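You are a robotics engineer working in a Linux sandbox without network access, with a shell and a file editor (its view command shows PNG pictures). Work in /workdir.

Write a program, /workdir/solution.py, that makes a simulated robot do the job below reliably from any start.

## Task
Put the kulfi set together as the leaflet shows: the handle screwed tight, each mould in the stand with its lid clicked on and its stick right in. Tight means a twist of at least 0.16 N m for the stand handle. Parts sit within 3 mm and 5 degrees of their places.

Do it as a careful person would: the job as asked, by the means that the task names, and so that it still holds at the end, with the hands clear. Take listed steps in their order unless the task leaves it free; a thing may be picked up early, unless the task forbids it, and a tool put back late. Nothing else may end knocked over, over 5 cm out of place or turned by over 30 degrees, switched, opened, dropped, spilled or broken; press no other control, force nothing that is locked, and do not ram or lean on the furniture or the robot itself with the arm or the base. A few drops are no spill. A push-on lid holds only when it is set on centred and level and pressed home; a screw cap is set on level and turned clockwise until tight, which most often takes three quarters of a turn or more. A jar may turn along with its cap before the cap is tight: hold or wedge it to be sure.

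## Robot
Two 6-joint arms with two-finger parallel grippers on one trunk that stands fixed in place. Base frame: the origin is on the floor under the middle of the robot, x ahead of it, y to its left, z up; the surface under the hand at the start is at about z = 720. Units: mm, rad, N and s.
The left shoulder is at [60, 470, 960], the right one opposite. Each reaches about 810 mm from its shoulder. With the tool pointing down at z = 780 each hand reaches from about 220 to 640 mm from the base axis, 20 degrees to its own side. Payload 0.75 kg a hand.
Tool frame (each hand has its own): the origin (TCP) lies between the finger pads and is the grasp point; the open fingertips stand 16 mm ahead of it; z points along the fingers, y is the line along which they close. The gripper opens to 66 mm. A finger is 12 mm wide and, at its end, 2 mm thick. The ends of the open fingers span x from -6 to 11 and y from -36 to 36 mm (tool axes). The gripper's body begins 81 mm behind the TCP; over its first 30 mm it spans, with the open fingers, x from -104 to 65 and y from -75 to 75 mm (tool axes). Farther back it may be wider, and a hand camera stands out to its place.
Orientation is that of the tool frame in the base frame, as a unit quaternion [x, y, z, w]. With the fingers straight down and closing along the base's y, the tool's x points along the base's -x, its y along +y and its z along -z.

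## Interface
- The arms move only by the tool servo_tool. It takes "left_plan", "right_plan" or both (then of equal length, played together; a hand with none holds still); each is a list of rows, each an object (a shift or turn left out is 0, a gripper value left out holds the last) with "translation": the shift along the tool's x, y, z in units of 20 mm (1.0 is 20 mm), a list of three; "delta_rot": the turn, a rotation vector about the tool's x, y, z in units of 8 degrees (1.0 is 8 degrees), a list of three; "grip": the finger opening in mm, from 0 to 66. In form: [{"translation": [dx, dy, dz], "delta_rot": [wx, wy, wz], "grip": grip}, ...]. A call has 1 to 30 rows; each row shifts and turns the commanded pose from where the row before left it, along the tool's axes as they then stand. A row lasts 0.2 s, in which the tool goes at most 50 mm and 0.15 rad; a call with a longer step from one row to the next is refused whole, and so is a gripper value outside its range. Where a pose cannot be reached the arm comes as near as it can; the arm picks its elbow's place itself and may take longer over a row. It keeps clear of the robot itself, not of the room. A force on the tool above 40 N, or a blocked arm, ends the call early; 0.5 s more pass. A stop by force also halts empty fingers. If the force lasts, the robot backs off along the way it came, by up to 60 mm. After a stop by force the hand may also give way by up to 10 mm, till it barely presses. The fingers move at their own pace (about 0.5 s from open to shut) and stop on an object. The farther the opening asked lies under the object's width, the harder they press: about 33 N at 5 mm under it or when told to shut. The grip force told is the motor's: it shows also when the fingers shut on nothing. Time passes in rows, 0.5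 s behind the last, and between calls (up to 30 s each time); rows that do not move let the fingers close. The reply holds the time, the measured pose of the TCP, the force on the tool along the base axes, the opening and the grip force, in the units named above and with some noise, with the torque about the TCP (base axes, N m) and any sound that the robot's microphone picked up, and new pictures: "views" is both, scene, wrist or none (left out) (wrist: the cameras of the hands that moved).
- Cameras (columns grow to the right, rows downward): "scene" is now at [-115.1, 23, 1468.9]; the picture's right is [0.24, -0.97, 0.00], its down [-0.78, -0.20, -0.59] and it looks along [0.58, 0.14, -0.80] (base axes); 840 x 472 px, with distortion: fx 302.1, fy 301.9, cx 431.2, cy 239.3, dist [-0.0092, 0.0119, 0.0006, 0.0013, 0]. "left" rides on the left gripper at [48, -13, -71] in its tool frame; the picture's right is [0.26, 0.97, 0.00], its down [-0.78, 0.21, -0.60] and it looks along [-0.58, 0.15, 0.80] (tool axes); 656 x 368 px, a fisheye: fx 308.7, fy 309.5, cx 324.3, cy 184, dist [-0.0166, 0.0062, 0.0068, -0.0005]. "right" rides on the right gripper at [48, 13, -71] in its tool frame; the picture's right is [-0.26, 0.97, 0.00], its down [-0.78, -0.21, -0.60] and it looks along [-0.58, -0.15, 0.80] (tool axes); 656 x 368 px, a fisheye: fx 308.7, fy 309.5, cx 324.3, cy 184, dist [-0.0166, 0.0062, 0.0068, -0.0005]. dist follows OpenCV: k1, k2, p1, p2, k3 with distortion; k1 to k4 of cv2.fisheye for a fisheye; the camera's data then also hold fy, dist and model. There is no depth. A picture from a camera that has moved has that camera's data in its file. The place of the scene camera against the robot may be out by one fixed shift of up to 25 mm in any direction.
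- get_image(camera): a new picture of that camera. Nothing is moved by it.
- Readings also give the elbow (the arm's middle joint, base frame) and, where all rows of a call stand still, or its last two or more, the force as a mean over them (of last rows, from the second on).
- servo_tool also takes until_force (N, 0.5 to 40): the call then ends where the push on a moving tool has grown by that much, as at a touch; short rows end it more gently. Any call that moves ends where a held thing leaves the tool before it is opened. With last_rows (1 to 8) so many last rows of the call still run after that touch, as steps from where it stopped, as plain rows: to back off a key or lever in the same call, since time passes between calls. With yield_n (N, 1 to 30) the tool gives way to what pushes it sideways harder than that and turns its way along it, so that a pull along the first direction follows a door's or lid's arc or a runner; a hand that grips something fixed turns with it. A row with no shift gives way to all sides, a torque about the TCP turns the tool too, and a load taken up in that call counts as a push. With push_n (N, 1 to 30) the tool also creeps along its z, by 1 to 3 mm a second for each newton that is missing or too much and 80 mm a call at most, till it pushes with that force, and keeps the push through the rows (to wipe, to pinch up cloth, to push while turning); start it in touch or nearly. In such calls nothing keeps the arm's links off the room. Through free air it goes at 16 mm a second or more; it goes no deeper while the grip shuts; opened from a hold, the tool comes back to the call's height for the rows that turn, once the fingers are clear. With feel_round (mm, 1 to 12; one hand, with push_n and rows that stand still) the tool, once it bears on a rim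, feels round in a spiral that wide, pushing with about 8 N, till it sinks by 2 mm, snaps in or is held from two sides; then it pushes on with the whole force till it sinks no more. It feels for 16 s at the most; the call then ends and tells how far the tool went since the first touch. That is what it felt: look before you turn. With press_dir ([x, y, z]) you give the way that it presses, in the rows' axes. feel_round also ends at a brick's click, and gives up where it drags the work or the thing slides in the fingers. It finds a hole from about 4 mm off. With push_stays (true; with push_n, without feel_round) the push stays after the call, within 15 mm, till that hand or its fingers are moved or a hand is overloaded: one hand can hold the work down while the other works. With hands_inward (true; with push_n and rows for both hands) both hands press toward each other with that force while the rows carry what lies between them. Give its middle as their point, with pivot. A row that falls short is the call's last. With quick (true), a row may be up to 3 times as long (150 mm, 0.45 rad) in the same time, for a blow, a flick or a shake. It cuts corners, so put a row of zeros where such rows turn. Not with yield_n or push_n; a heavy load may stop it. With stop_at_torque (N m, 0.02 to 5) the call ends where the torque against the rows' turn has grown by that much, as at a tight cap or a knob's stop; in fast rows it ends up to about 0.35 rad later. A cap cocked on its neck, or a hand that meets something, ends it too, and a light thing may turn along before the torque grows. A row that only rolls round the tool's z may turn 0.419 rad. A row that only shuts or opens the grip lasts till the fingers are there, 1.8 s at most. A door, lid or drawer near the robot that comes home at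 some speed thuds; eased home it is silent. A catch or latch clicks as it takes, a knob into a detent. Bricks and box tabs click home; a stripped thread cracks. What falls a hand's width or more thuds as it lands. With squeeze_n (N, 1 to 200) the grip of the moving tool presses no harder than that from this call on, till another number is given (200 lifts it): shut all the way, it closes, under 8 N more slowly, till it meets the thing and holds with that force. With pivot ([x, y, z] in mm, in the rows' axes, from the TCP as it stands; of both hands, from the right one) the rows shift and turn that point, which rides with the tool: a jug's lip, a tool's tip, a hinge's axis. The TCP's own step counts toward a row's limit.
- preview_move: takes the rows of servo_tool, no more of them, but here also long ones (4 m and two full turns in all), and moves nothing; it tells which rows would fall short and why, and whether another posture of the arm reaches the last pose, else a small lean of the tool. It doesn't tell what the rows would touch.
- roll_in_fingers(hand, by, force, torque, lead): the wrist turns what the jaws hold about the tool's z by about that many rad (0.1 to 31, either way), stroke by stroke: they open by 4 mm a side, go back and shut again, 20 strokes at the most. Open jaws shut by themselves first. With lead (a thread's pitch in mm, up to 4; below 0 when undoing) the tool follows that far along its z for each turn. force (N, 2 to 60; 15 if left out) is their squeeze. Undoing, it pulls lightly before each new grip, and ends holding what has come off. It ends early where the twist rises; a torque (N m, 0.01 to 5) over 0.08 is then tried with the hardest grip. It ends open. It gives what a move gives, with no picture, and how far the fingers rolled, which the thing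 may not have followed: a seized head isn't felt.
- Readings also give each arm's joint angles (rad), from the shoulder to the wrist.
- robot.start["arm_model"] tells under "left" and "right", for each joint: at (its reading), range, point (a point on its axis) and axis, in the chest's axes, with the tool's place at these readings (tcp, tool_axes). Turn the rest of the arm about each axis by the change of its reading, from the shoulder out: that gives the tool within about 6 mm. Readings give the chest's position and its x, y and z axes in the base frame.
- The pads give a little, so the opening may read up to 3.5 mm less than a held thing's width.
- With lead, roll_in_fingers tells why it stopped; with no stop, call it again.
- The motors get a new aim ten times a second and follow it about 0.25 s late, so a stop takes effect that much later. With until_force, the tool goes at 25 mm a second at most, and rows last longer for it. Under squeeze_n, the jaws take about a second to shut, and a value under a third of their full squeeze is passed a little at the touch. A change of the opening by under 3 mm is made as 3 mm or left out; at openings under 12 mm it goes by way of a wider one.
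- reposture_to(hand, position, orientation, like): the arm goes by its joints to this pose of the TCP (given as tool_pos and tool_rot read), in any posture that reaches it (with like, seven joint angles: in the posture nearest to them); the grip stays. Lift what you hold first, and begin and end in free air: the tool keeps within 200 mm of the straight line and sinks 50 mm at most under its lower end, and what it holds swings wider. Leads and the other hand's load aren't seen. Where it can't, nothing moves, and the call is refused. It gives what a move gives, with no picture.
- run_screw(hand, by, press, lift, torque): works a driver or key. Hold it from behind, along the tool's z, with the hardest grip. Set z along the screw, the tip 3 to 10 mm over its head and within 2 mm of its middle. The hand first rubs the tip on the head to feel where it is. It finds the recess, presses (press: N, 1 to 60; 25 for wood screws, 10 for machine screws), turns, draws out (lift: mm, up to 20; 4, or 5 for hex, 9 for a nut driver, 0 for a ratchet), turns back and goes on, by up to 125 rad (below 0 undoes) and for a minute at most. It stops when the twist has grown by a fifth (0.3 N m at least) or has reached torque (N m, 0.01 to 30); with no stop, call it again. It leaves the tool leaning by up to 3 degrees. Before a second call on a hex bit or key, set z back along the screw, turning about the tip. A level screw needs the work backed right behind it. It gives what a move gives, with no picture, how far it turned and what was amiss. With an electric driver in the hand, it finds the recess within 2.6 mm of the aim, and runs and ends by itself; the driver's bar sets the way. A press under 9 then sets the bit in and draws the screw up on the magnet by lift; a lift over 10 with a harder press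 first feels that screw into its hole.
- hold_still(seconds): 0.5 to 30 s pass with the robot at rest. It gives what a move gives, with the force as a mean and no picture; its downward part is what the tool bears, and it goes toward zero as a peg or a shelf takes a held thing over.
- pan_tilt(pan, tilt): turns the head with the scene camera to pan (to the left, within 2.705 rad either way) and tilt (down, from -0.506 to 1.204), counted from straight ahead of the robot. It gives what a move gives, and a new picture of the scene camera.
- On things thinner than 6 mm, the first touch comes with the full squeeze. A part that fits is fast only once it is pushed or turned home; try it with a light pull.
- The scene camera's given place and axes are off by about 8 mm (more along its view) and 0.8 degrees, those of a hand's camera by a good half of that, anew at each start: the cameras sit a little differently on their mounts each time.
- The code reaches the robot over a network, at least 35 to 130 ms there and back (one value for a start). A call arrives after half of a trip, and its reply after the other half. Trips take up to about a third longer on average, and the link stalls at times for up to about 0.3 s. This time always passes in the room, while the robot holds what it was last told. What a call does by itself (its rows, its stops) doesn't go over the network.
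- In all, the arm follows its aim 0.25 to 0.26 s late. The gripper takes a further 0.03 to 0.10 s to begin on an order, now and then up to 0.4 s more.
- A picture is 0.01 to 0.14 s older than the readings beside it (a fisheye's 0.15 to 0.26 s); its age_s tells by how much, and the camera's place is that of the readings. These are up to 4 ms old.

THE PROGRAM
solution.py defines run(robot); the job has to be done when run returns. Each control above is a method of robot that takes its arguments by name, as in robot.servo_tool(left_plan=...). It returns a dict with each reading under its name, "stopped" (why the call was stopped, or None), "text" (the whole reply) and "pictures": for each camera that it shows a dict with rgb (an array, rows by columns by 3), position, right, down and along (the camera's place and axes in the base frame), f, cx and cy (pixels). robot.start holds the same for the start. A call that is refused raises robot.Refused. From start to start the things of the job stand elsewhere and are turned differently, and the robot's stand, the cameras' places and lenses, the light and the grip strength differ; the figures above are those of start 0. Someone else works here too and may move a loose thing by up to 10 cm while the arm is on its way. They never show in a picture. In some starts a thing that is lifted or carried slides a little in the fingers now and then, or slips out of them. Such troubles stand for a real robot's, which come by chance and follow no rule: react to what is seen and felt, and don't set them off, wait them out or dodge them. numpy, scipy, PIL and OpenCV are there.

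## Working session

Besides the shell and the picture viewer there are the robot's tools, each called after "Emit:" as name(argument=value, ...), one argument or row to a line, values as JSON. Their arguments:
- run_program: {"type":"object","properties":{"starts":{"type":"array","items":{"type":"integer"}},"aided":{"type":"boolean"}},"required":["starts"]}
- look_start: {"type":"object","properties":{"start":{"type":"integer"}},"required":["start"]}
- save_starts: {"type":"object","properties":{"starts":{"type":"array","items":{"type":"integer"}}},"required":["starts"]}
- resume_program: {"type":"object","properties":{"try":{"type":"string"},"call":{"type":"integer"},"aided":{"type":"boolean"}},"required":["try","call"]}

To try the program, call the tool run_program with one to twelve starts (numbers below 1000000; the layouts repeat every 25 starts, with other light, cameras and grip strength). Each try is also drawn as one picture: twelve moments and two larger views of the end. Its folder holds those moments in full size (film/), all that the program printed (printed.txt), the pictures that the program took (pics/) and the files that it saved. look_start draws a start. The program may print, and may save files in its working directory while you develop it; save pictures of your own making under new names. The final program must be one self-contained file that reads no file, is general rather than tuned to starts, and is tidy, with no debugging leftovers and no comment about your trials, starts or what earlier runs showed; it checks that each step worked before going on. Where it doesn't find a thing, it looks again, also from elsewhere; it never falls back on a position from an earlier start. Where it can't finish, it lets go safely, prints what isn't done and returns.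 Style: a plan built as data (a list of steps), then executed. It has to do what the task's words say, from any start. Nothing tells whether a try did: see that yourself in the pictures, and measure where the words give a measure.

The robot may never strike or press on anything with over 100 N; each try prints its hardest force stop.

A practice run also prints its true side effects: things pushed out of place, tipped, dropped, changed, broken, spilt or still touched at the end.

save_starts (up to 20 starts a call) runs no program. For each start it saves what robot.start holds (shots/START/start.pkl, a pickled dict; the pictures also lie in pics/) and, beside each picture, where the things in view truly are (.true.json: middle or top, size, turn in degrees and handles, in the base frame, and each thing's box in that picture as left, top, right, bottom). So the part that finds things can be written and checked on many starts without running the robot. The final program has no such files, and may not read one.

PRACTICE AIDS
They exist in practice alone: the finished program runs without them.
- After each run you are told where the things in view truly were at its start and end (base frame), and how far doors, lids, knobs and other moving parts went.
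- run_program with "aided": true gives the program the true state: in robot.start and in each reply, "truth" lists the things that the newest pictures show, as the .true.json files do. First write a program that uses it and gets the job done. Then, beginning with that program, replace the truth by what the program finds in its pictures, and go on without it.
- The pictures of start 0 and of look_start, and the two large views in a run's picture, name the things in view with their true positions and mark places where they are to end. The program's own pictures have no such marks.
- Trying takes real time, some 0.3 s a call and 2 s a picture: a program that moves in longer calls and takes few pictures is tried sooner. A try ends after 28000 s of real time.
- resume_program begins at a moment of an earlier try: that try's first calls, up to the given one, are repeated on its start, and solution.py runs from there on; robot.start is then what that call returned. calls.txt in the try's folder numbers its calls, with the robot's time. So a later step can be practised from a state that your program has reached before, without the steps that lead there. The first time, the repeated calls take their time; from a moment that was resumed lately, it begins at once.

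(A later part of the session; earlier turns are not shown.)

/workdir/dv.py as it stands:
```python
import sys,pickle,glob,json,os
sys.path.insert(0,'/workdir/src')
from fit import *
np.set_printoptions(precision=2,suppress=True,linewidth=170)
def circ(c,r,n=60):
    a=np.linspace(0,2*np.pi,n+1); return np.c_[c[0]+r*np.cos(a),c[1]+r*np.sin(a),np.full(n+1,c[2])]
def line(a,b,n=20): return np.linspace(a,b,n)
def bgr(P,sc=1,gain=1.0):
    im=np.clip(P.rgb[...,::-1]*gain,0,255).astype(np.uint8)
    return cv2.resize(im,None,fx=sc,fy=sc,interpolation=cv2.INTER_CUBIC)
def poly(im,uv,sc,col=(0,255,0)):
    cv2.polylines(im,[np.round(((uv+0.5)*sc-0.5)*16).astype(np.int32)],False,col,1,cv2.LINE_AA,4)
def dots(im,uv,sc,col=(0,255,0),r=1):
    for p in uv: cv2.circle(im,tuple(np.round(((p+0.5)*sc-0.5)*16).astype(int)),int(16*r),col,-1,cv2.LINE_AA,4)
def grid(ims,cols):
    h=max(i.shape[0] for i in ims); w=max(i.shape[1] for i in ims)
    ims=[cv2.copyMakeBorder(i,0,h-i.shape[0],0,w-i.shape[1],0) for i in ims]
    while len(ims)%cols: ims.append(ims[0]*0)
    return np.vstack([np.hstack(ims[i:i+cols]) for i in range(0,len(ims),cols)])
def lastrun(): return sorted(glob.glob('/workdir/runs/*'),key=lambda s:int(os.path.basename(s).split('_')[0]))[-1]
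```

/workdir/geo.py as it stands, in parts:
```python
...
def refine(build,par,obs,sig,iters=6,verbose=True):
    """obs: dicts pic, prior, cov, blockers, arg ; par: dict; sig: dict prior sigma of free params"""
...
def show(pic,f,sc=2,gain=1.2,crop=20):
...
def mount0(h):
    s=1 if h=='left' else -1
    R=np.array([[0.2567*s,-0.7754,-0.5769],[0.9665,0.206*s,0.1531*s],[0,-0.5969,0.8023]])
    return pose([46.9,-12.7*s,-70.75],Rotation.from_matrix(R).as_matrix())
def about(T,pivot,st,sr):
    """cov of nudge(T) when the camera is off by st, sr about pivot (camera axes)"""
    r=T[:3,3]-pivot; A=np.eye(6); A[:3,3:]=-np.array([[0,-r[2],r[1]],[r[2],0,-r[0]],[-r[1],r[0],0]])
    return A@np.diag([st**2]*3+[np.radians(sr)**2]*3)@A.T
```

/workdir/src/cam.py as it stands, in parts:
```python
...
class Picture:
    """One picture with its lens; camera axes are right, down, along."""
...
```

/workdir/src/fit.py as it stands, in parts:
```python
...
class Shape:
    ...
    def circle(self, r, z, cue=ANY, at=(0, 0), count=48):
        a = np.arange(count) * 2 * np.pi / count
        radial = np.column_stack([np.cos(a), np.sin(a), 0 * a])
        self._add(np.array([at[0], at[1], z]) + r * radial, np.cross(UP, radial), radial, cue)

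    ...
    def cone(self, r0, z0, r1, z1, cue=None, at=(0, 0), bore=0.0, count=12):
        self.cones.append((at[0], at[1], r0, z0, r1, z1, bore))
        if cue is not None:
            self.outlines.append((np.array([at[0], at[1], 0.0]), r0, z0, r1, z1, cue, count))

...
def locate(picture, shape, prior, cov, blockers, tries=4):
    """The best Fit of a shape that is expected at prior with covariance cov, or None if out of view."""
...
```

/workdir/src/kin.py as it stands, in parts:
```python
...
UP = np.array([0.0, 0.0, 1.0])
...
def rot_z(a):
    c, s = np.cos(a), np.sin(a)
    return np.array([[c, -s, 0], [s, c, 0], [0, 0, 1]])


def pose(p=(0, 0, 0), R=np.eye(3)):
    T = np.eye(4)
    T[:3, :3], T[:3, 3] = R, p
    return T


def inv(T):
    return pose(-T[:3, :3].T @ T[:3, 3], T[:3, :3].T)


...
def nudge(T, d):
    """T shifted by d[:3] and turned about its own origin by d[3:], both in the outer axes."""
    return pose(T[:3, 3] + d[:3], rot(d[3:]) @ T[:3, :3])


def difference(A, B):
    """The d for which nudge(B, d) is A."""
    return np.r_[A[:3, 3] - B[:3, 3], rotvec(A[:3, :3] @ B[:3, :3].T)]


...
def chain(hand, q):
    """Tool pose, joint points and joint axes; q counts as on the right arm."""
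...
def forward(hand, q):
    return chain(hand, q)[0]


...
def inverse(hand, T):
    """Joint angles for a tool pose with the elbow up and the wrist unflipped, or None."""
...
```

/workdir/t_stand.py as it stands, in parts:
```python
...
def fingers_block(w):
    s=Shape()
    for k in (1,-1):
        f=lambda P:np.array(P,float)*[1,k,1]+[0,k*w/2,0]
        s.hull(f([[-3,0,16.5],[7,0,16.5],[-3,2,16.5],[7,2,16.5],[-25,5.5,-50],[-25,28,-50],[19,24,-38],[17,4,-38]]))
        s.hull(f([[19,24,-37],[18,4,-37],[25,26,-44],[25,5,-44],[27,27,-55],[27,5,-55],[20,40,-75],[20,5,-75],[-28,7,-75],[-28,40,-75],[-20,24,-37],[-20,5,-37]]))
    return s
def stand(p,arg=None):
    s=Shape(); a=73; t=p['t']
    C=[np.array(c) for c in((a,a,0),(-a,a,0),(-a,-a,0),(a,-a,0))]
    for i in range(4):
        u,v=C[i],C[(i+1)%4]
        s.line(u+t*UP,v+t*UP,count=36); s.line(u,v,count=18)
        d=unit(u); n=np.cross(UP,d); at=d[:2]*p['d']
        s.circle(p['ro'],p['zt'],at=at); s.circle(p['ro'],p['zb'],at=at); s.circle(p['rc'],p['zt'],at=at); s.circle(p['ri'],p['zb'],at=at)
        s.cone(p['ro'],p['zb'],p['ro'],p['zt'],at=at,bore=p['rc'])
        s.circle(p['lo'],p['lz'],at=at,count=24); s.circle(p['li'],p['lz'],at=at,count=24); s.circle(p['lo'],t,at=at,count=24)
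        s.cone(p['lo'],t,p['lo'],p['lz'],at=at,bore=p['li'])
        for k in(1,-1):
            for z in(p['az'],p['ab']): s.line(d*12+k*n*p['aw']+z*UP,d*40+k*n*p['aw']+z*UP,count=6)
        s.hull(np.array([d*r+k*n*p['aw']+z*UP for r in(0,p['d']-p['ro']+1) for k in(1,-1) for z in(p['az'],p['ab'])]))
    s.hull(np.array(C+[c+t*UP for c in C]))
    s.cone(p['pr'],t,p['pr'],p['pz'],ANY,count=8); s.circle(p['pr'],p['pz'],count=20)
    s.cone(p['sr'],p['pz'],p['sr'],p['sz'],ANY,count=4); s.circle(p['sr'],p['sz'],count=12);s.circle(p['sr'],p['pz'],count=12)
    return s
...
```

View /workdir/v/b.png

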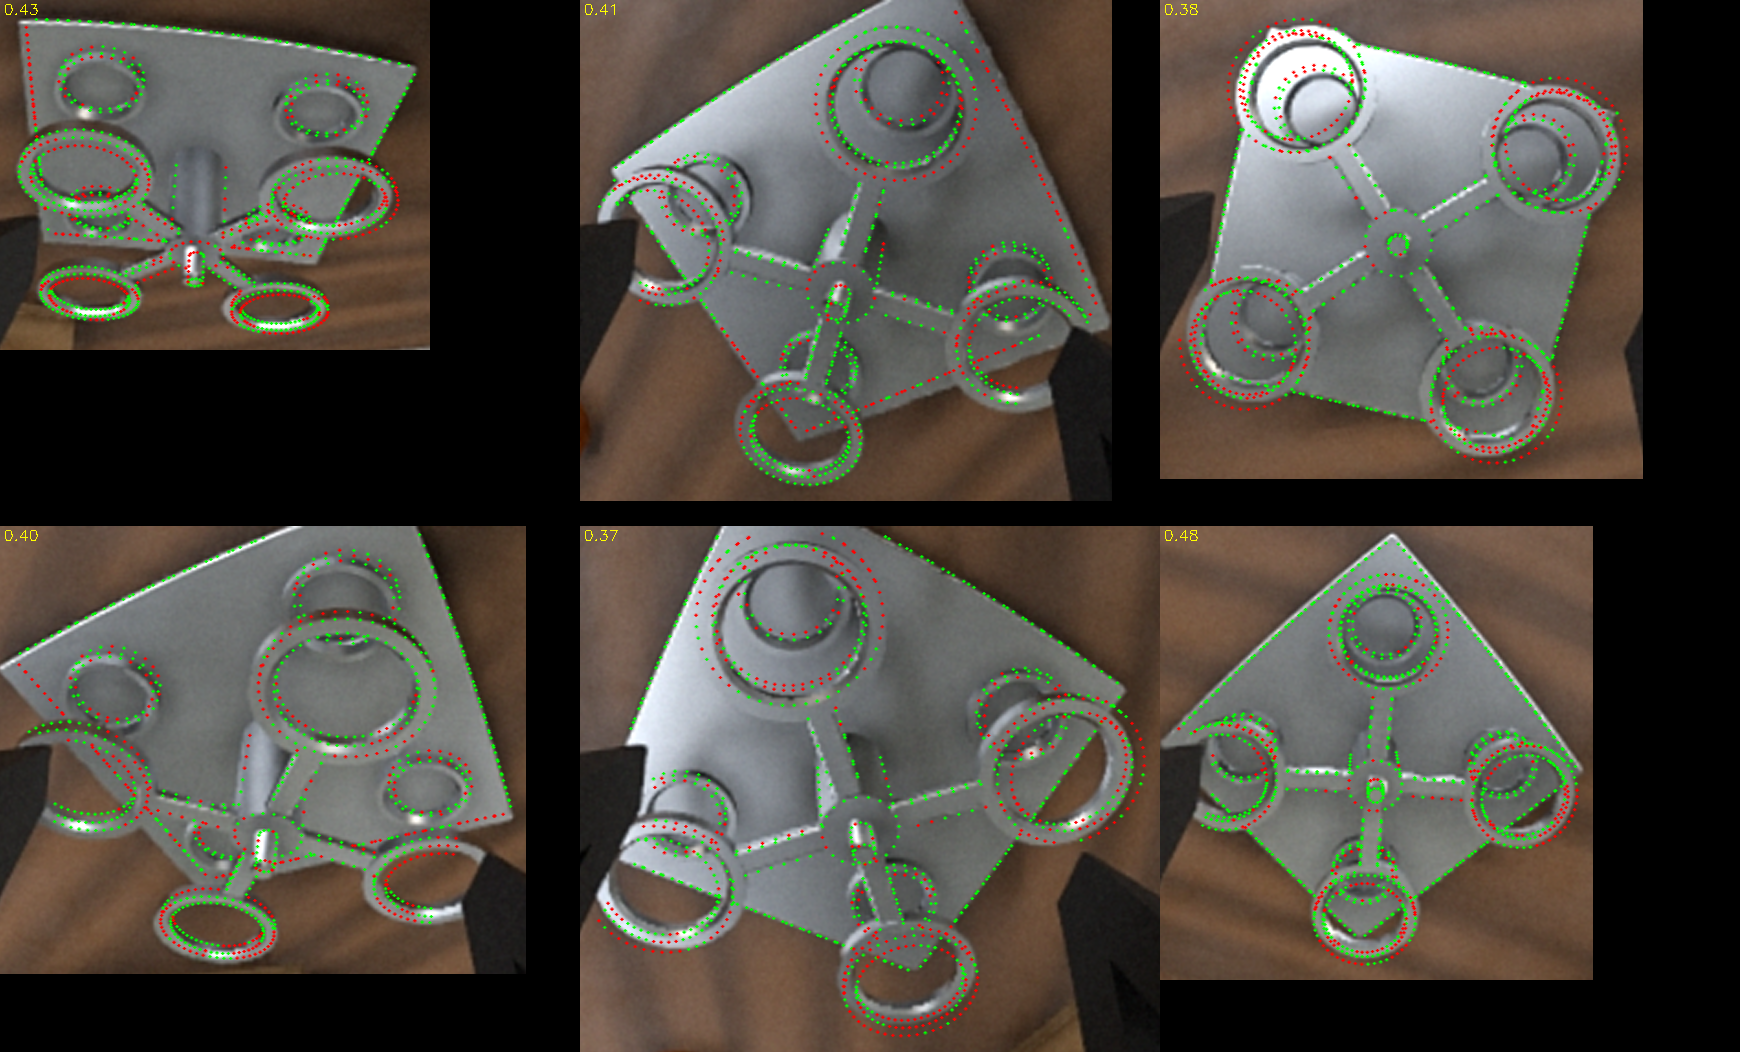

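```bash
cd /workdir
cat > t2.py <<'E'
from t_stand import *
L=pickle.load(open('runs/005_start0/log.pkl','rb')); obs=[]
S=pose([466,189,720],rot_z(np.radians(-113)))
for l in L:
    if l['tag']=='cal':
        P=Picture(l['r']['pictures']['left']); T=inv(P.given)@S
        obs.append(dict(pic=P,prior=T,cov=about(T,np.array([0,0,-60.]),4,2.0),blockers=[(fingers_block(66),inv(mount0('left')),2)]))
par=dict(t=2,d=60,ro=22,rc=18,ri=17.5,zt=54,zb=50,lo=16,li=13,lz=7,az=54,ab=50,aw=3.7,pr=10,pz=54,sr=3,sz=66)
best=None
for d in (59,60.5):
  for zt in (51,54,57):
    p=dict(par,d=d,zt=zt,zb=zt-4,az=zt,ab=zt-4,pz=zt); sh=stand(p)
    s=np.mean([locate(o['pic'],sh,o['prior'],o['cov'],o['blockers'],6).support for o in obs[:8]]); print(d,zt,round(s,3))
    if best is None or s>best[0]: best=(s,p)
par=refine(stand,best[1],obs[:20],{k:3 for k in par},iters=14)
print(np.round([o['fit'].support for o in obs[:20]],2))
cv2.imwrite('v/b.png',grid([show(o['pic'],o['fit'],2.2,1.2,8) for o in obs[:6]],3))
E
time python3 t2.py
```

```text
59 51 0.441
59 54 0.437
59 57 0.416
60.5 51 0.435
60.5 54 0.417
60.5 57 0.39
0 0.44 {'t': 0.88, 'd': 59.01, 'ro': 22.18, 'rc': 17.99, 'ri': 17.62, 'zt': 49.73, 'zb': 45.99, 'lo': 16.01, 'li': 13.06, 'lz': 5.58, 'az': 49.72, 'ab': 46.11, 'aw': 3.66, 'pr': 10.19, 'pz': 49.75, 'sr': 3.01, 'sz': 64.85}
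13 0.624 {'t': -0.11, 'd': 59.74, 'ro': 23.58, 'rc': 19.39, 'ri': 18.24, 'zt': 47.43, 'zb': 42.07, 'lo': 15.97, 'li': 12.94, 'lz': 2.92, 'az': 45.74, 'ab': 45.2, 'aw': 3.78, 'pr': 10.98, 'pz': 47.23, 'sr': 3.0, 'sz': 61.35}
sd {'t': 0.05, 'd': 0.01, 'ro': 0.01, 'rc': 0.01, 'ri': 0.01, 'zt': 0.04, 'zb': 0.05, 'lo': 0.01, 'li': 0.01, 'lz': 0.05, 'az': 0.06, 'ab': 0.07, 'aw': 0.01, 'pr': 0.02, 'pz': 0.07, 'sr': 0.02, 'sz': 0.07}
[0.66 0.61 0.62 0.62 0.6  0.61 0.6  0.63 0.64 0.65 0.61 0.61 0.66 0.66 0.6  0.61 0.6  0.61 0.63 0.63]
real	0m40.503s
user	0m39.436s
sys	0m1.505s
```

View /workdir/v/b.png

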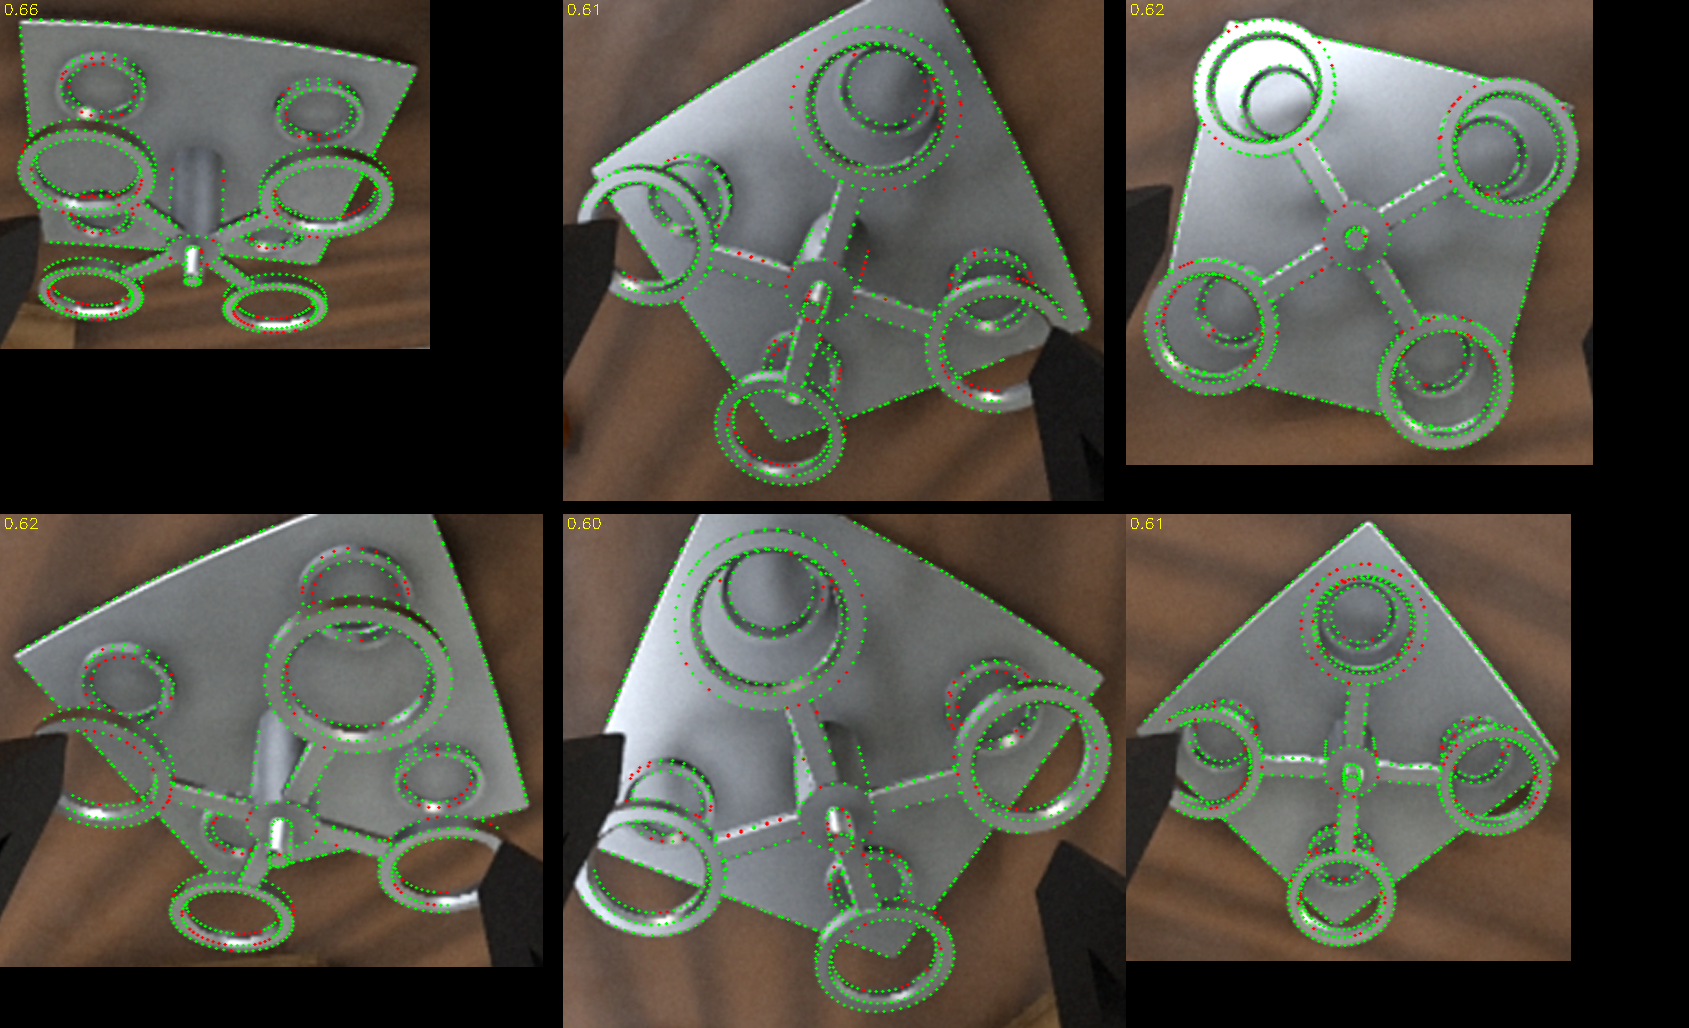

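```bash
cd /workdir; python3 - <<'E'
s=open('t_stand.py').read()
s=s.replace("a=73;","a=p['a'];").replace("s.line(u,v,count=18)","s.line(u+p['b']*UP,v+p['b']*UP,count=18)")
s=s.replace("s.cone(p['pr'],t,p['pr'],p['pz'],ANY,count=8); s.circle(p['pr'],p['pz'],count=20)","s.cone(p['cr'],t,p['cr'],p['hb'],ANY,count=8); s.circle(p['pr'],p['pz'],count=20); s.circle(p['pr'],p['hb'],count=20); s.cone(p['pr'],p['hb'],p['pr'],p['pz']); s.circle(p['cr'],t,count=16)")
open('t_stand.py','w').write(s)
E
cat > t2.py <<'E'
from t_stand import *
L=pickle.load(open('runs/005_start0/log.pkl','rb')); obs=[]
S=pose([466,189,720],rot_z(np.radians(-113)))
for l in L:
    if l['tag'] in('cal','ramp'):
        P=Picture(l['r']['pictures']['left']); T=inv(P.given)@S
        obs.append(dict(pic=P,prior=T,cov=about(T,np.array([0,0,-60.]),4,2.0),blockers=[(fingers_block(66),inv(mount0('left')),2)],l=l))
par=dict(a=73.2,t=6,b=0,d=60,ro=23.7,rc=19.5,ri=18.3,zt=53.8,zb=48.3,lo=16,li=13,lz=10,az=53.5,ab=49,aw=3.8,pr=11,cr=9,hb=48,pz=53.6,sr=3,sz=68)
par=refine(stand,par,obs[:36],{k:3 for k in par if k not in('d','sz')},iters=14)
sh=stand(par); out=[]
for o in obs:
    f=locate(o['pic'],sh,o['prior'],o['cov'],o['blockers'],6)
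    out.append(dict(tag=o['l']['tag'],q=o['l']['q'],qc=o['l']['qc'],T=f.T,given=o['pic'].given,sup=f.support,info=f.information))
print(np.round([o['sup'] for o in out],2))
pickle.dump(out,open('cal0.pkl','wb'))
E
time python3 t2.py
python3 - <<'E'
from geo import *
C=pickle.load(open('cal0.pkl','rb')); S=pose([466,189,720],rot_z(np.radians(-113))); M=mount0('left')
R=[c for c in C if c['tag']=='ramp']
T0=None
for c in R:
    true=S@inv(c['T'])@inv(M); rd=forward('left',c['q']); d=difference(true,rd); d[3:]*=1000
    print(forward('left',c['qc'])[:3,3].round(0),rd[:3,3].round(1),true[:3,3].round(1),d.round(1),((c['qc']-c['q'])*1000).round(0)[[1,2,4]])
E
```

```text
0 0.62 {'a': 73.23, 't': 6.15, 'b': -0.09, 'ro': 23.7, 'rc': 19.45, 'ri': 18.27, 'zt': 53.85, 'zb': 48.48, 'lo': 16.02, 'li': 12.98, 'lz': 9.68, 'az': 53.01, 'ab': 49.11, 'aw': 3.7, 'pr': 11.06, 'cr': 9.26, 'hb': 48.16, 'pz': 53.64, 'sr': 3.0}
13 0.635 {'a': 73.3, 't': 6.16, 'b': 0.07, 'ro': 23.68, 'rc': 19.52, 'ri': 18.13, 'zt': 53.8, 'zb': 48.33, 'lo': 16.0, 'li': 13.03, 'lz': 8.96, 'az': 52.04, 'ab': 49.63, 'aw': 3.84, 'pr': 11.08, 'cr': 10.95, 'hb': 47.83, 'pz': 53.59, 'sr': 2.97}
sd {'a': 0.01, 't': 0.05, 'b': 0.12, 'ro': 0.01, 'rc': 0.01, 'ri': 0.01, 'zt': 0.04, 'zb': 0.05, 'lo': 0.01, 'li': 0.01, 'lz': 0.05, 'az': 0.05, 'ab': 0.06, 'aw': 0.01, 'pr': 0.02, 'cr': 0.02, 'hb': 0.12, 'pz': 0.06, 'sr': 0.01}
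[0.64 0.63 0.64 0.63 0.63 0.63 0.5  0.62 0.65 0.63 0.64 0.64 0.66 0.65 0.63 0.66 0.54 0.64 0.63 0.63 0.64 0.63 0.63 0.66 0.63 0.63 0.63 0.54 0.65 0.64 0.67 0.62 0.64
 0.62 0.63 0.64 0.65 0.65 0.65 0.67 0.67 0.66 0.64 0.65 0.64 0.67 0.66 0.65 0.65 0.65 0.65 0.66 0.67 0.67 0.67 0.65 0.65 0.64 0.66 0.65 0.65 0.66 0.66 0.66 0.66 0.65
 0.65 0.65 0.64 0.64 0.64 0.64 0.66 0.65 0.65 0.64 0.64 0.65]
[450. 189. 880.] [448.7 191.2 882.5] [448.8 194.1 885.3] [ 0.1  2.9  2.8 11.7 34.1 19. ] [ 12. -12.   2.]
[451. 189. 880.] [449.9 190.2 882.5] [450.  193.3 885.2] [ 0.   3.1  2.7 12.4 34.3 18.9] [ 12. -11.   4.]
[452. 189. 880.] [450.9 189.3 882.8] [451.  192.5 885.6] [ 0.1  3.2  2.8 12.  33.9 18.8] [ 11. -10.   5.]
[453. 189. 880.] [451.4 189.  882.2] [451.7 192.  885. ] [ 0.3  3.   2.9 12.4 35.7 19.5] [ 11. -12.   7.]
[454. 189. 880.] [452.7 188.5 882.3] [452.8 191.3 885.2] [ 0.1  2.8  2.9 13.4 35.2 19.4] [10. -9.  5.]
[455. 189. 880.] [453.4 188.7 882.7] [453.6 191.8 885.5] [ 0.2  3.1  2.8 12.6 34.6 19.4] [ 12. -10.   6.]
[456. 189. 880.] [454.9 188.8 882.6] [454.9 191.6 885.4] [-0.   2.9  2.7 14.4 34.8 19.5] [ 11. -10.   7.]
[457. 189. 880.] [455.6 189.  883. ] [456.  192.  885.5] [ 0.3  3.   2.5 13.3 35.7 21.1] [ 12. -10.   6.]
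[458. 189. 880.] [456.9 188.3 882.5] [457.3 191.2 885.1] [ 0.3  2.9  2.6 12.9 37.3 20.8] [10. -9.  7.]
[459. 189. 880.] [457.8 188.5 882.6] [458.  191.4 885.6] [ 0.1  2.9  2.9 12.2 35.4 19.4] [10. -7.  4.]
[460. 189. 880.] [458.4 188.8 882. ] [458.7 191.8 884.8] [ 0.3  3.   2.8 11.  36.2 19. ] [ 11. -11.   7.]
[461. 189. 880.] [459.3 188.1 882.2] [459.6 190.8 884.8] [ 0.3  2.7  2.6 13.7 36.6 19. ] [10. -9.  6.]
[462. 189. 880.] [460.3 188.4 882. ] [460.8 191.2 884.7] [ 0.5  2.8  2.6 13.2 36.8 19.2] [ 10. -10.   5.]
[461. 189. 880.] [460.3 188.4 882. ] [460.8 191.1 884.8] [ 0.5  2.7  2.7 13.7 36.8 19.4] [ 7. -5.  3.]
[460. 189. 880.] [460.3 188.4 882. ] [460.7 191.2 884.7] [ 0.4  2.8  2.7 13.  36.2 19.3] [ 4. -0.  1.]
[459. 189. 880.] [460.6 188.1 882. ] [460.9 191.  884.9] [ 0.4  2.9  2.9 12.4 36.3 19. ] [2. 5. 1.]
[458. 189. 880.] [460.7 188.  882. ] [461.  190.9 885. ] [ 0.3  2.9  2.9 12.7 36.5 19.3] [-1.  9.  0.]
[457. 189. 880.] [458.9 189.3 879. ] [459.1 192.2 881.8] [ 0.2  2.9  2.8 13.1 36.5 19.6] [-4.  3.  4.]
[456. 189. 880.] [458.8 189.4 878.8] [459.1 192.4 881.7] [ 0.2  3.   2.9 12.7 37.3 19.7] [-7.  7.  2.]
[455. 189. 880.] [458.  190.  877.4] [458.2 193.  880.1] [ 0.2  2.9  2.7 12.1 35.4 19.7] [-9.  7.  2.]
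[454. 189. 880.] [456.6 190.6 876. ] [456.7 193.4 878.6] [ 0.   2.9  2.6 12.9 34.7 19.2] [-12.   6.   1.]
[453. 189. 880.] [456.6 190.5 876. ] [456.7 193.4 878.6] [ 0.   2.9  2.6 13.  34.7 19.5] [-15.  11.  -1.]
[452. 189. 880.] [455.1 190.4 874.1] [454.9 193.6 877. ] [-0.2  3.3  2.9 12.4 35.2 19.7] [-18.  11.  -1.]
[451. 189. 880.] [453.9 191.  874.1] [454.1 194.4 876.7] [ 0.2  3.4  2.6 11.3 35.5 18.6] [-18.  10.  -2.]
[450. 189. 880.] [453.3 190.6 873.7] [453.4 193.7 876.4] [ 0.1  3.2  2.8 13.  35.6 20.9] [-20.  13.  -2.]
[449. 189. 880.] [452.3 191.3 873.8] [452.5 194.4 876.3] [ 0.2  3.2  2.5 12.9 35.8 19.8] [-19.  10.  -1.]
[448. 189. 880.] [450.8 190.6 874.1] [450.9 193.7 876.6] [ 0.1  3.1  2.4 13.4 35.7 20. ] [-18.  10.  -1.]
[447. 189. 880.] [449.9 191.2 874.4] [449.9 194.4 876.9] [ 0.   3.3  2.5 12.  34.6 20. ] [-17.   8.  -1.]
[446. 189. 880.] [449.5 190.6 874.7] [449.5 193.8 877.4] [-0.   3.2  2.7 12.7 35.8 19.8] [-19.  13.  -3.]
[445. 189. 880.] [448.  190.8 874.3] [448.1 194.1 877. ] [ 0.2  3.3  2.6 11.9 35.1 19.7] [-18.  10.  -2.]
[445. 189. 880.] [448.  190.8 874.3] [448.1 194.2 877. ] [ 0.1  3.4  2.6 11.6 34.9 19.7] [-18.  10.  -2.]
[445. 189. 877.] [447.4 190.6 872.7] [447.6 193.7 875.4] [ 0.2  3.1  2.6 13.4 36.1 19.6] [-14.   8.  -2.]
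[445. 189. 874.] [447.9 190.1 872.2] [448.2 193.4 874.9] [ 0.3  3.3  2.6 11.7 35.7 19.3] [-10.  10.  -4.]
[445. 189. 871.] [447.7 190.3 869.7] [447.8 193.8 872.3] [ 0.1  3.5  2.5 11.  35.3 19.1] [-6.  5.  1.]
[445. 189. 868.] [448.2 190.  869.2] [448.4 193.4 871.7] [ 0.2  3.4  2.5 10.6 35.9 18.9] [-1.  7. -0.]
[445. 189. 865.] [448.6 189.7 868.3] [448.8 192.9 871. ] [ 0.2  3.1  2.6 12.5 36.1 19.6] [ 2.  8. -1.]
[445. 189. 862.] [448.9 189.5 867.1] [449.1 192.8 869.5] [ 0.2  3.3  2.5 11.5 36.7 19.1] [ 7.  7. -0.]
[445. 189. 859.] [449.3 189.2 866.1] [449.3 192.5 868.5] [ 0.   3.3  2.4 11.8 35.5 19.3] [11.  8. -1.]
[445. 189. 856.] [449.8 189.  862.9] [449.8 192.2 865.4] [ 0.   3.1  2.5 12.2 36.  19.1] [ 8. 10. -2.]
[445. 189. 853.] [449.3 189.4 859.5] [449.5 192.2 861.7] [ 0.2  2.8  2.3 14.  36.2 19.9] [ 9.  8. -2.]
[445. 189. 850.] [449.5 189.  856.9] [449.8 192.1 859.4] [ 0.3  3.1  2.5 12.3 35.4 19.5] [ 9. 10. -3.]
[445. 189. 847.] [449.9 188.9 853.7] [450.  192.1 855.9] [ 0.   3.2  2.2 11.2 35.9 18.7] [ 8. 10. -2.]
real	1m14.058s
user	1m12.642s
sys	0m2.328s
```

```bash
cd /workdir
cat > t_cal.py <<'E'
from geo import *
from scipy.optimize import least_squares
C=[c for c in pickle.load(open('cal0.pkl','rb')) if c['sup']>0.6]; C=[c for c in C if c['tag']=='cal']+C[-1:]
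S=pose([466,189,720],rot_z(np.radians(-113))); M=mount0('left'); h='left'
def grav(q):
    T,P,A=chain(h,q); el,wr=P[2],P[3]
    ms=[(0.8,P[1]+0.7*(el-P[1]),1),(0.75,el+0.6*(wr-el),2),(0.9,wr+T[:3,2]*90-T[:3,0]*8,5)]
    return np.array([sum(m*9.81e-3*np.cross(c-P[j],-UP)@A[j] for m,c,k in ms if k>=j) for j in range(6)])
for c in C: c['g']=grav(c['q'])
def model(x,c,mode):
    dq=x[:6].copy()
    if mode>=1: dq=dq+x[18:24]*c['g']
    if mode>=2: dq=dq+x[24:30]*np.tanh(c['g']/0.05)
    if mode>=3: dq=dq+x[30:36]*np.sin(c['q'])+x[36:42]*np.cos(c['q'])
    return forward(h,c['q']+dq)@nudge(M,x[6:12])
def res(x,mode):
    r=[difference(nudge(S,x[12:18])@inv(c['T']),model(x,c,mode))/([0.4]*3+[0.002]*3) for c in C]
    pr=x/np.r_[[0.05]*6,[4]*3,[0.006]*3,[0.4,0.4,0.2,0.001,0.001,0.006],[0.03]*6,[0.02]*6,[0.03]*12]
    return np.r_[np.ravel(r),pr]
for mode in range(4):
    s=least_squares(res,np.zeros(42),args=(mode,),x_scale='jac'); r=s.fun[:-42].reshape(-1,6)*([0.4]*3+[2]*3)
    x=s.x; print(mode,'rms',r.std(0),'\n off',x[:6]*1e3,'mount',x[6:9],x[9:12]*1e3,'S',x[12:15],'\n comp',x[18:24]*1e3,'bl',x[24:30]*1e3,x[30:]*1e3)
    if mode==0:
        for c in C[:34]:
            true=nudge(S,x[12:18])@inv(c['T'])@inv(nudge(M,x[6:12])); print(c['q'],(inverse(h,true)-c['q'])*1e3,c['g'][1:])
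E
python3 t_cal.py
```

```text
0 rms [0.35 0.36 0.51 1.52 0.91 1.09] 
 off [  6.91   1.62  -6.58  -1.33  41.88 -24.84] mount [ 0.57 -1.1  -2.34] [ 5.44  2.68 -0.26] S [-3.41  2.23  0.35] 
 comp [0. 0. 0. 0. 0. 0.] bl [0. 0. 0. 0. 0. 0.] [0. 0. 0. 0. 0. 0. 0. 0. 0. 0. 0. 0.]
[-0.93 -0.06  2.4   0.85  0.46 -1.12] [  4.82   1.95  -5.49   1.    43.96 -31.1 ] [ 4.15  3.26 -0.21  0.12  0.01]
[-0.48  0.48  1.47 -0.13  1.24  0.77] [  6.76   2.65  -8.37  -1.37  42.92 -25.34] [ 7.86  3.7   0.14  0.01 -0.01]
[-0.55  0.81  0.84 -0.13  1.8  -0.12] [  6.     4.39 -14.03   0.26  46.69 -28.23] [ 9.39  3.78  0.09 -0.18 -0.01]
[-0.44  0.18  2.1  -0.38  0.54  0.98] [  6.83   2.94  -6.45  -3.67  41.69 -21.56] [5.77 3.32 0.15 0.25 0.  ]
[-0.55  0.4   1.67  0.02  0.95  1.19] [  7.6    1.89  -5.64  -3.27  38.6  -23.56] [7.34 3.61 0.05 0.12 0.01]
[-0.68  0.47  1.25 -0.05  1.48 -0.87] [  4.72   0.45  -6.4    2.06  42.13 -26.33] [ 8.01  3.93 -0.01  0.    0.  ]
[-0.85  0.03  2.13  0.34  0.67 -0.87] [  8.7    0.87  -4.52  -4.62  39.91 -22.03] [ 5.12  3.6  -0.17  0.25 -0.  ]
[-0.81  0.43  1.45  0.15  1.22 -1.35] [  7.35   1.78  -8.12  -1.88  43.97 -23.21] [ 7.74  3.83 -0.17  0.04 -0.  ]
[-0.99  0.38  1.81  0.63  0.86 -1.89] [  8.05   1.62  -6.81  -2.42  40.75 -22.94] [ 6.99  3.38 -0.34 -0.03 -0.01]
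[-0.68  0.79  0.8   0.17  1.85  0.65] [  5.83   5.46 -17.13   0.3   49.07 -26.69] [ 9.33  3.78 -0.09 -0.19 -0.  ]
[-0.68  0.71  1.01 -0.03  1.58 -1.15] [  8.07  -0.73  -4.43  -2.16  40.77 -22.52] [ 9.05  3.83 -0.04 -0.09  0.01]
[-1.06  0.59  1.53  0.63  1.18 -1.77] [  7.54   3.38 -10.65  -1.75  43.44 -22.41] [ 8.03  3.36 -0.42 -0.18  0.01]
[-0.95  0.03  2.28  0.72  0.51 -1.46] [  7.49   2.3   -4.65  -0.48  40.17 -25.72] [ 4.76  3.3  -0.23  0.13 -0.01]
[-0.55  0.56  1.41 -0.15  1.24 -0.42] [  8.18   1.22  -5.77  -3.82  40.83 -20.68] [ 8.22  3.69  0.07  0.02 -0.01]
[-0.47  0.61  1.35 -0.32  1.28 -0.83] [  5.65   4.77 -11.7    0.65  44.99 -26.63] [ 8.45  3.66  0.17 -0.04 -0.01]
[-0.72  0.8   0.91  0.17  1.74  0.24] [  7.69   4.41 -13.79  -1.86  45.65 -23.22] [ 9.33  3.75 -0.11 -0.18  0.01]
[-0.32  0.38  1.6  -0.28  1.12  1.65] [  7.44   1.86  -6.01  -1.93  40.93 -25.36] [7.31 3.67 0.24 0.01 0.  ]
[-0.6   0.3   1.71 -0.11  1.03 -0.44] [  7.37   1.88  -6.23  -2.15  41.25 -23.11] [ 6.89  3.76  0.04  0.15 -0.01]
[-0.64  0.55  1.43 -0.03  1.17 -1.02] [  7.15   3.13  -8.89  -1.15  42.99 -23.66] [ 8.18  3.69 -0.04  0.04 -0.  ]
[-0.58  0.72  1.17 -0.12  1.35 -1.53] [  6.05   4.71 -12.74  -1.08  47.02 -24.27] [ 8.94  3.7   0.02 -0.07  0.01]
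[-0.54  0.42  1.57 -0.09  1.15  0.49] [  6.66   2.01  -7.67  -0.22  43.35 -26.72] [ 7.53  3.69  0.08  0.06 -0.  ]
[-0.69  0.18  2.17  0.22  0.36 -0.53] [  6.87   4.32  -5.41  -3.73  37.45 -23.86] [ 5.66  3.24 -0.06  0.38 -0.01]
[-0.71  0.48  1.56  0.18  1.1  -0.03] [  8.79   2.58  -8.55  -3.53  42.48 -21.09] [ 7.75  3.63 -0.11  0.07  0.01]
[-0.63  0.41  1.54  0.1   1.21  0.63] [  7.41   3.27 -10.44  -2.22  44.89 -23.65] [ 7.51  3.75 -0.03  0.05  0.  ]
[-0.99  0.55  1.37  0.43  1.26 -2.02] [  6.87   1.57  -8.02  -1.08  43.1  -23.53] [ 8.21  3.7  -0.35 -0.08 -0.01]
[-0.5   0.45  1.65 -0.13  0.91  1.51] [  7.38   3.11  -7.53  -3.05  41.4  -23.81] [7.53 3.55 0.13 0.1  0.01]
[-0.76  0.03  2.19  0.3   0.56 -0.42] [  7.26   1.85  -3.66  -1.59  38.05 -26.51] [ 5.01  3.51 -0.11  0.31  0.01]
[-0.5   0.66  1.16 -0.18  1.53  0.03] [  5.59   4.82 -14.11   0.69  47.82 -29.22] [ 8.76  3.76  0.14 -0.1  -0.01]
[-0.37  0.05  2.25 -0.55  0.49  1.3 ] [  4.74   0.77  -2.87  -1.82  37.39 -25.38] [4.92 3.32 0.18 0.21 0.01]
[-0.54  0.24  1.69  0.04  1.1   1.04] [  6.57   2.16  -7.82  -1.01  42.76 -24.83] [6.62 3.84 0.03 0.12 0.01]
[-0.3   0.08  2.32 -0.95  0.49  1.48] [  7.17   3.91  -4.02 -11.13  39.86 -14.35] [ 4.86  3.05  0.23  0.01 -0.  ]
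[-0.68  0.36  1.44  0.04  1.4  -0.15] [  8.1    2.9   -9.72  -1.56  44.65 -22.64] [ 7.39  3.89 -0.04  0.02  0.  ]
[-0.7   0.46  1.47  0.05  1.23 -0.56] [  6.94   1.15  -5.39  -0.56  40.62 -24.79] [ 7.81  3.77 -0.07  0.05  0.  ]
[-0.63  0.55  1.47  0.01  1.1  -0.63] [  8.39   1.01  -3.22  -3.21  36.94 -20.97] [ 8.14  3.64 -0.04  0.07 -0.  ]
1 rms [0.39 0.43 0.31 1.75 1.29 1.12] 
 off [  6.84   9.56  -1.06  -1.31  42.12 -25.4 ] mount [ 0.4  -1.14 -2.34] [ 5.21  2.55 -0.26] S [-2.62  1.67  0.21] 
 comp [ 0.   -0.73 -2.42 -2.01 -2.35 12.75] bl [0. 0. 0. 0. 0. 0.] [0. 0. 0. 0. 0. 0. 0. 0. 0. 0. 0. 0.]
2 rms [0.4  0.42 0.31 1.74 1.28 1.14] 
 off [  6.83   8.31  -0.57  -1.34  42.13 -25.4 ] mount [ 0.39 -1.13 -2.35] [ 5.14  2.55 -0.26] S [-2.6   1.66  0.22] 
 comp [-0.   -0.73 -2.55 -2.66 -4.69  0.32] bl [-0.    1.33 -0.09  0.11  0.47  2.31] [0. 0. 0. 0. 0. 0. 0. 0. 0. 0. 0. 0.]
3 rms [0.29 0.37 0.28 1.58 1.13 1.35] 
 off [  5.08  20.44 -30.5   -4.93  49.13 -24.5 ] mount [ 0.39 -0.97 -1.96] [ 5.33  2.58 -0.26] S [-1.49  0.9   0.03] 
 comp [ 0.    0.55  2.72 -4.81 -1.22  0.6 ] bl [ 0.    3.27 -4.88  0.22  0.19  4.49] [ -4.1   -5.66   7.87  -1.69   0.6   -1.25  -1.05 -18.77 -14.1    3.92  -9.96  -1.06]
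```

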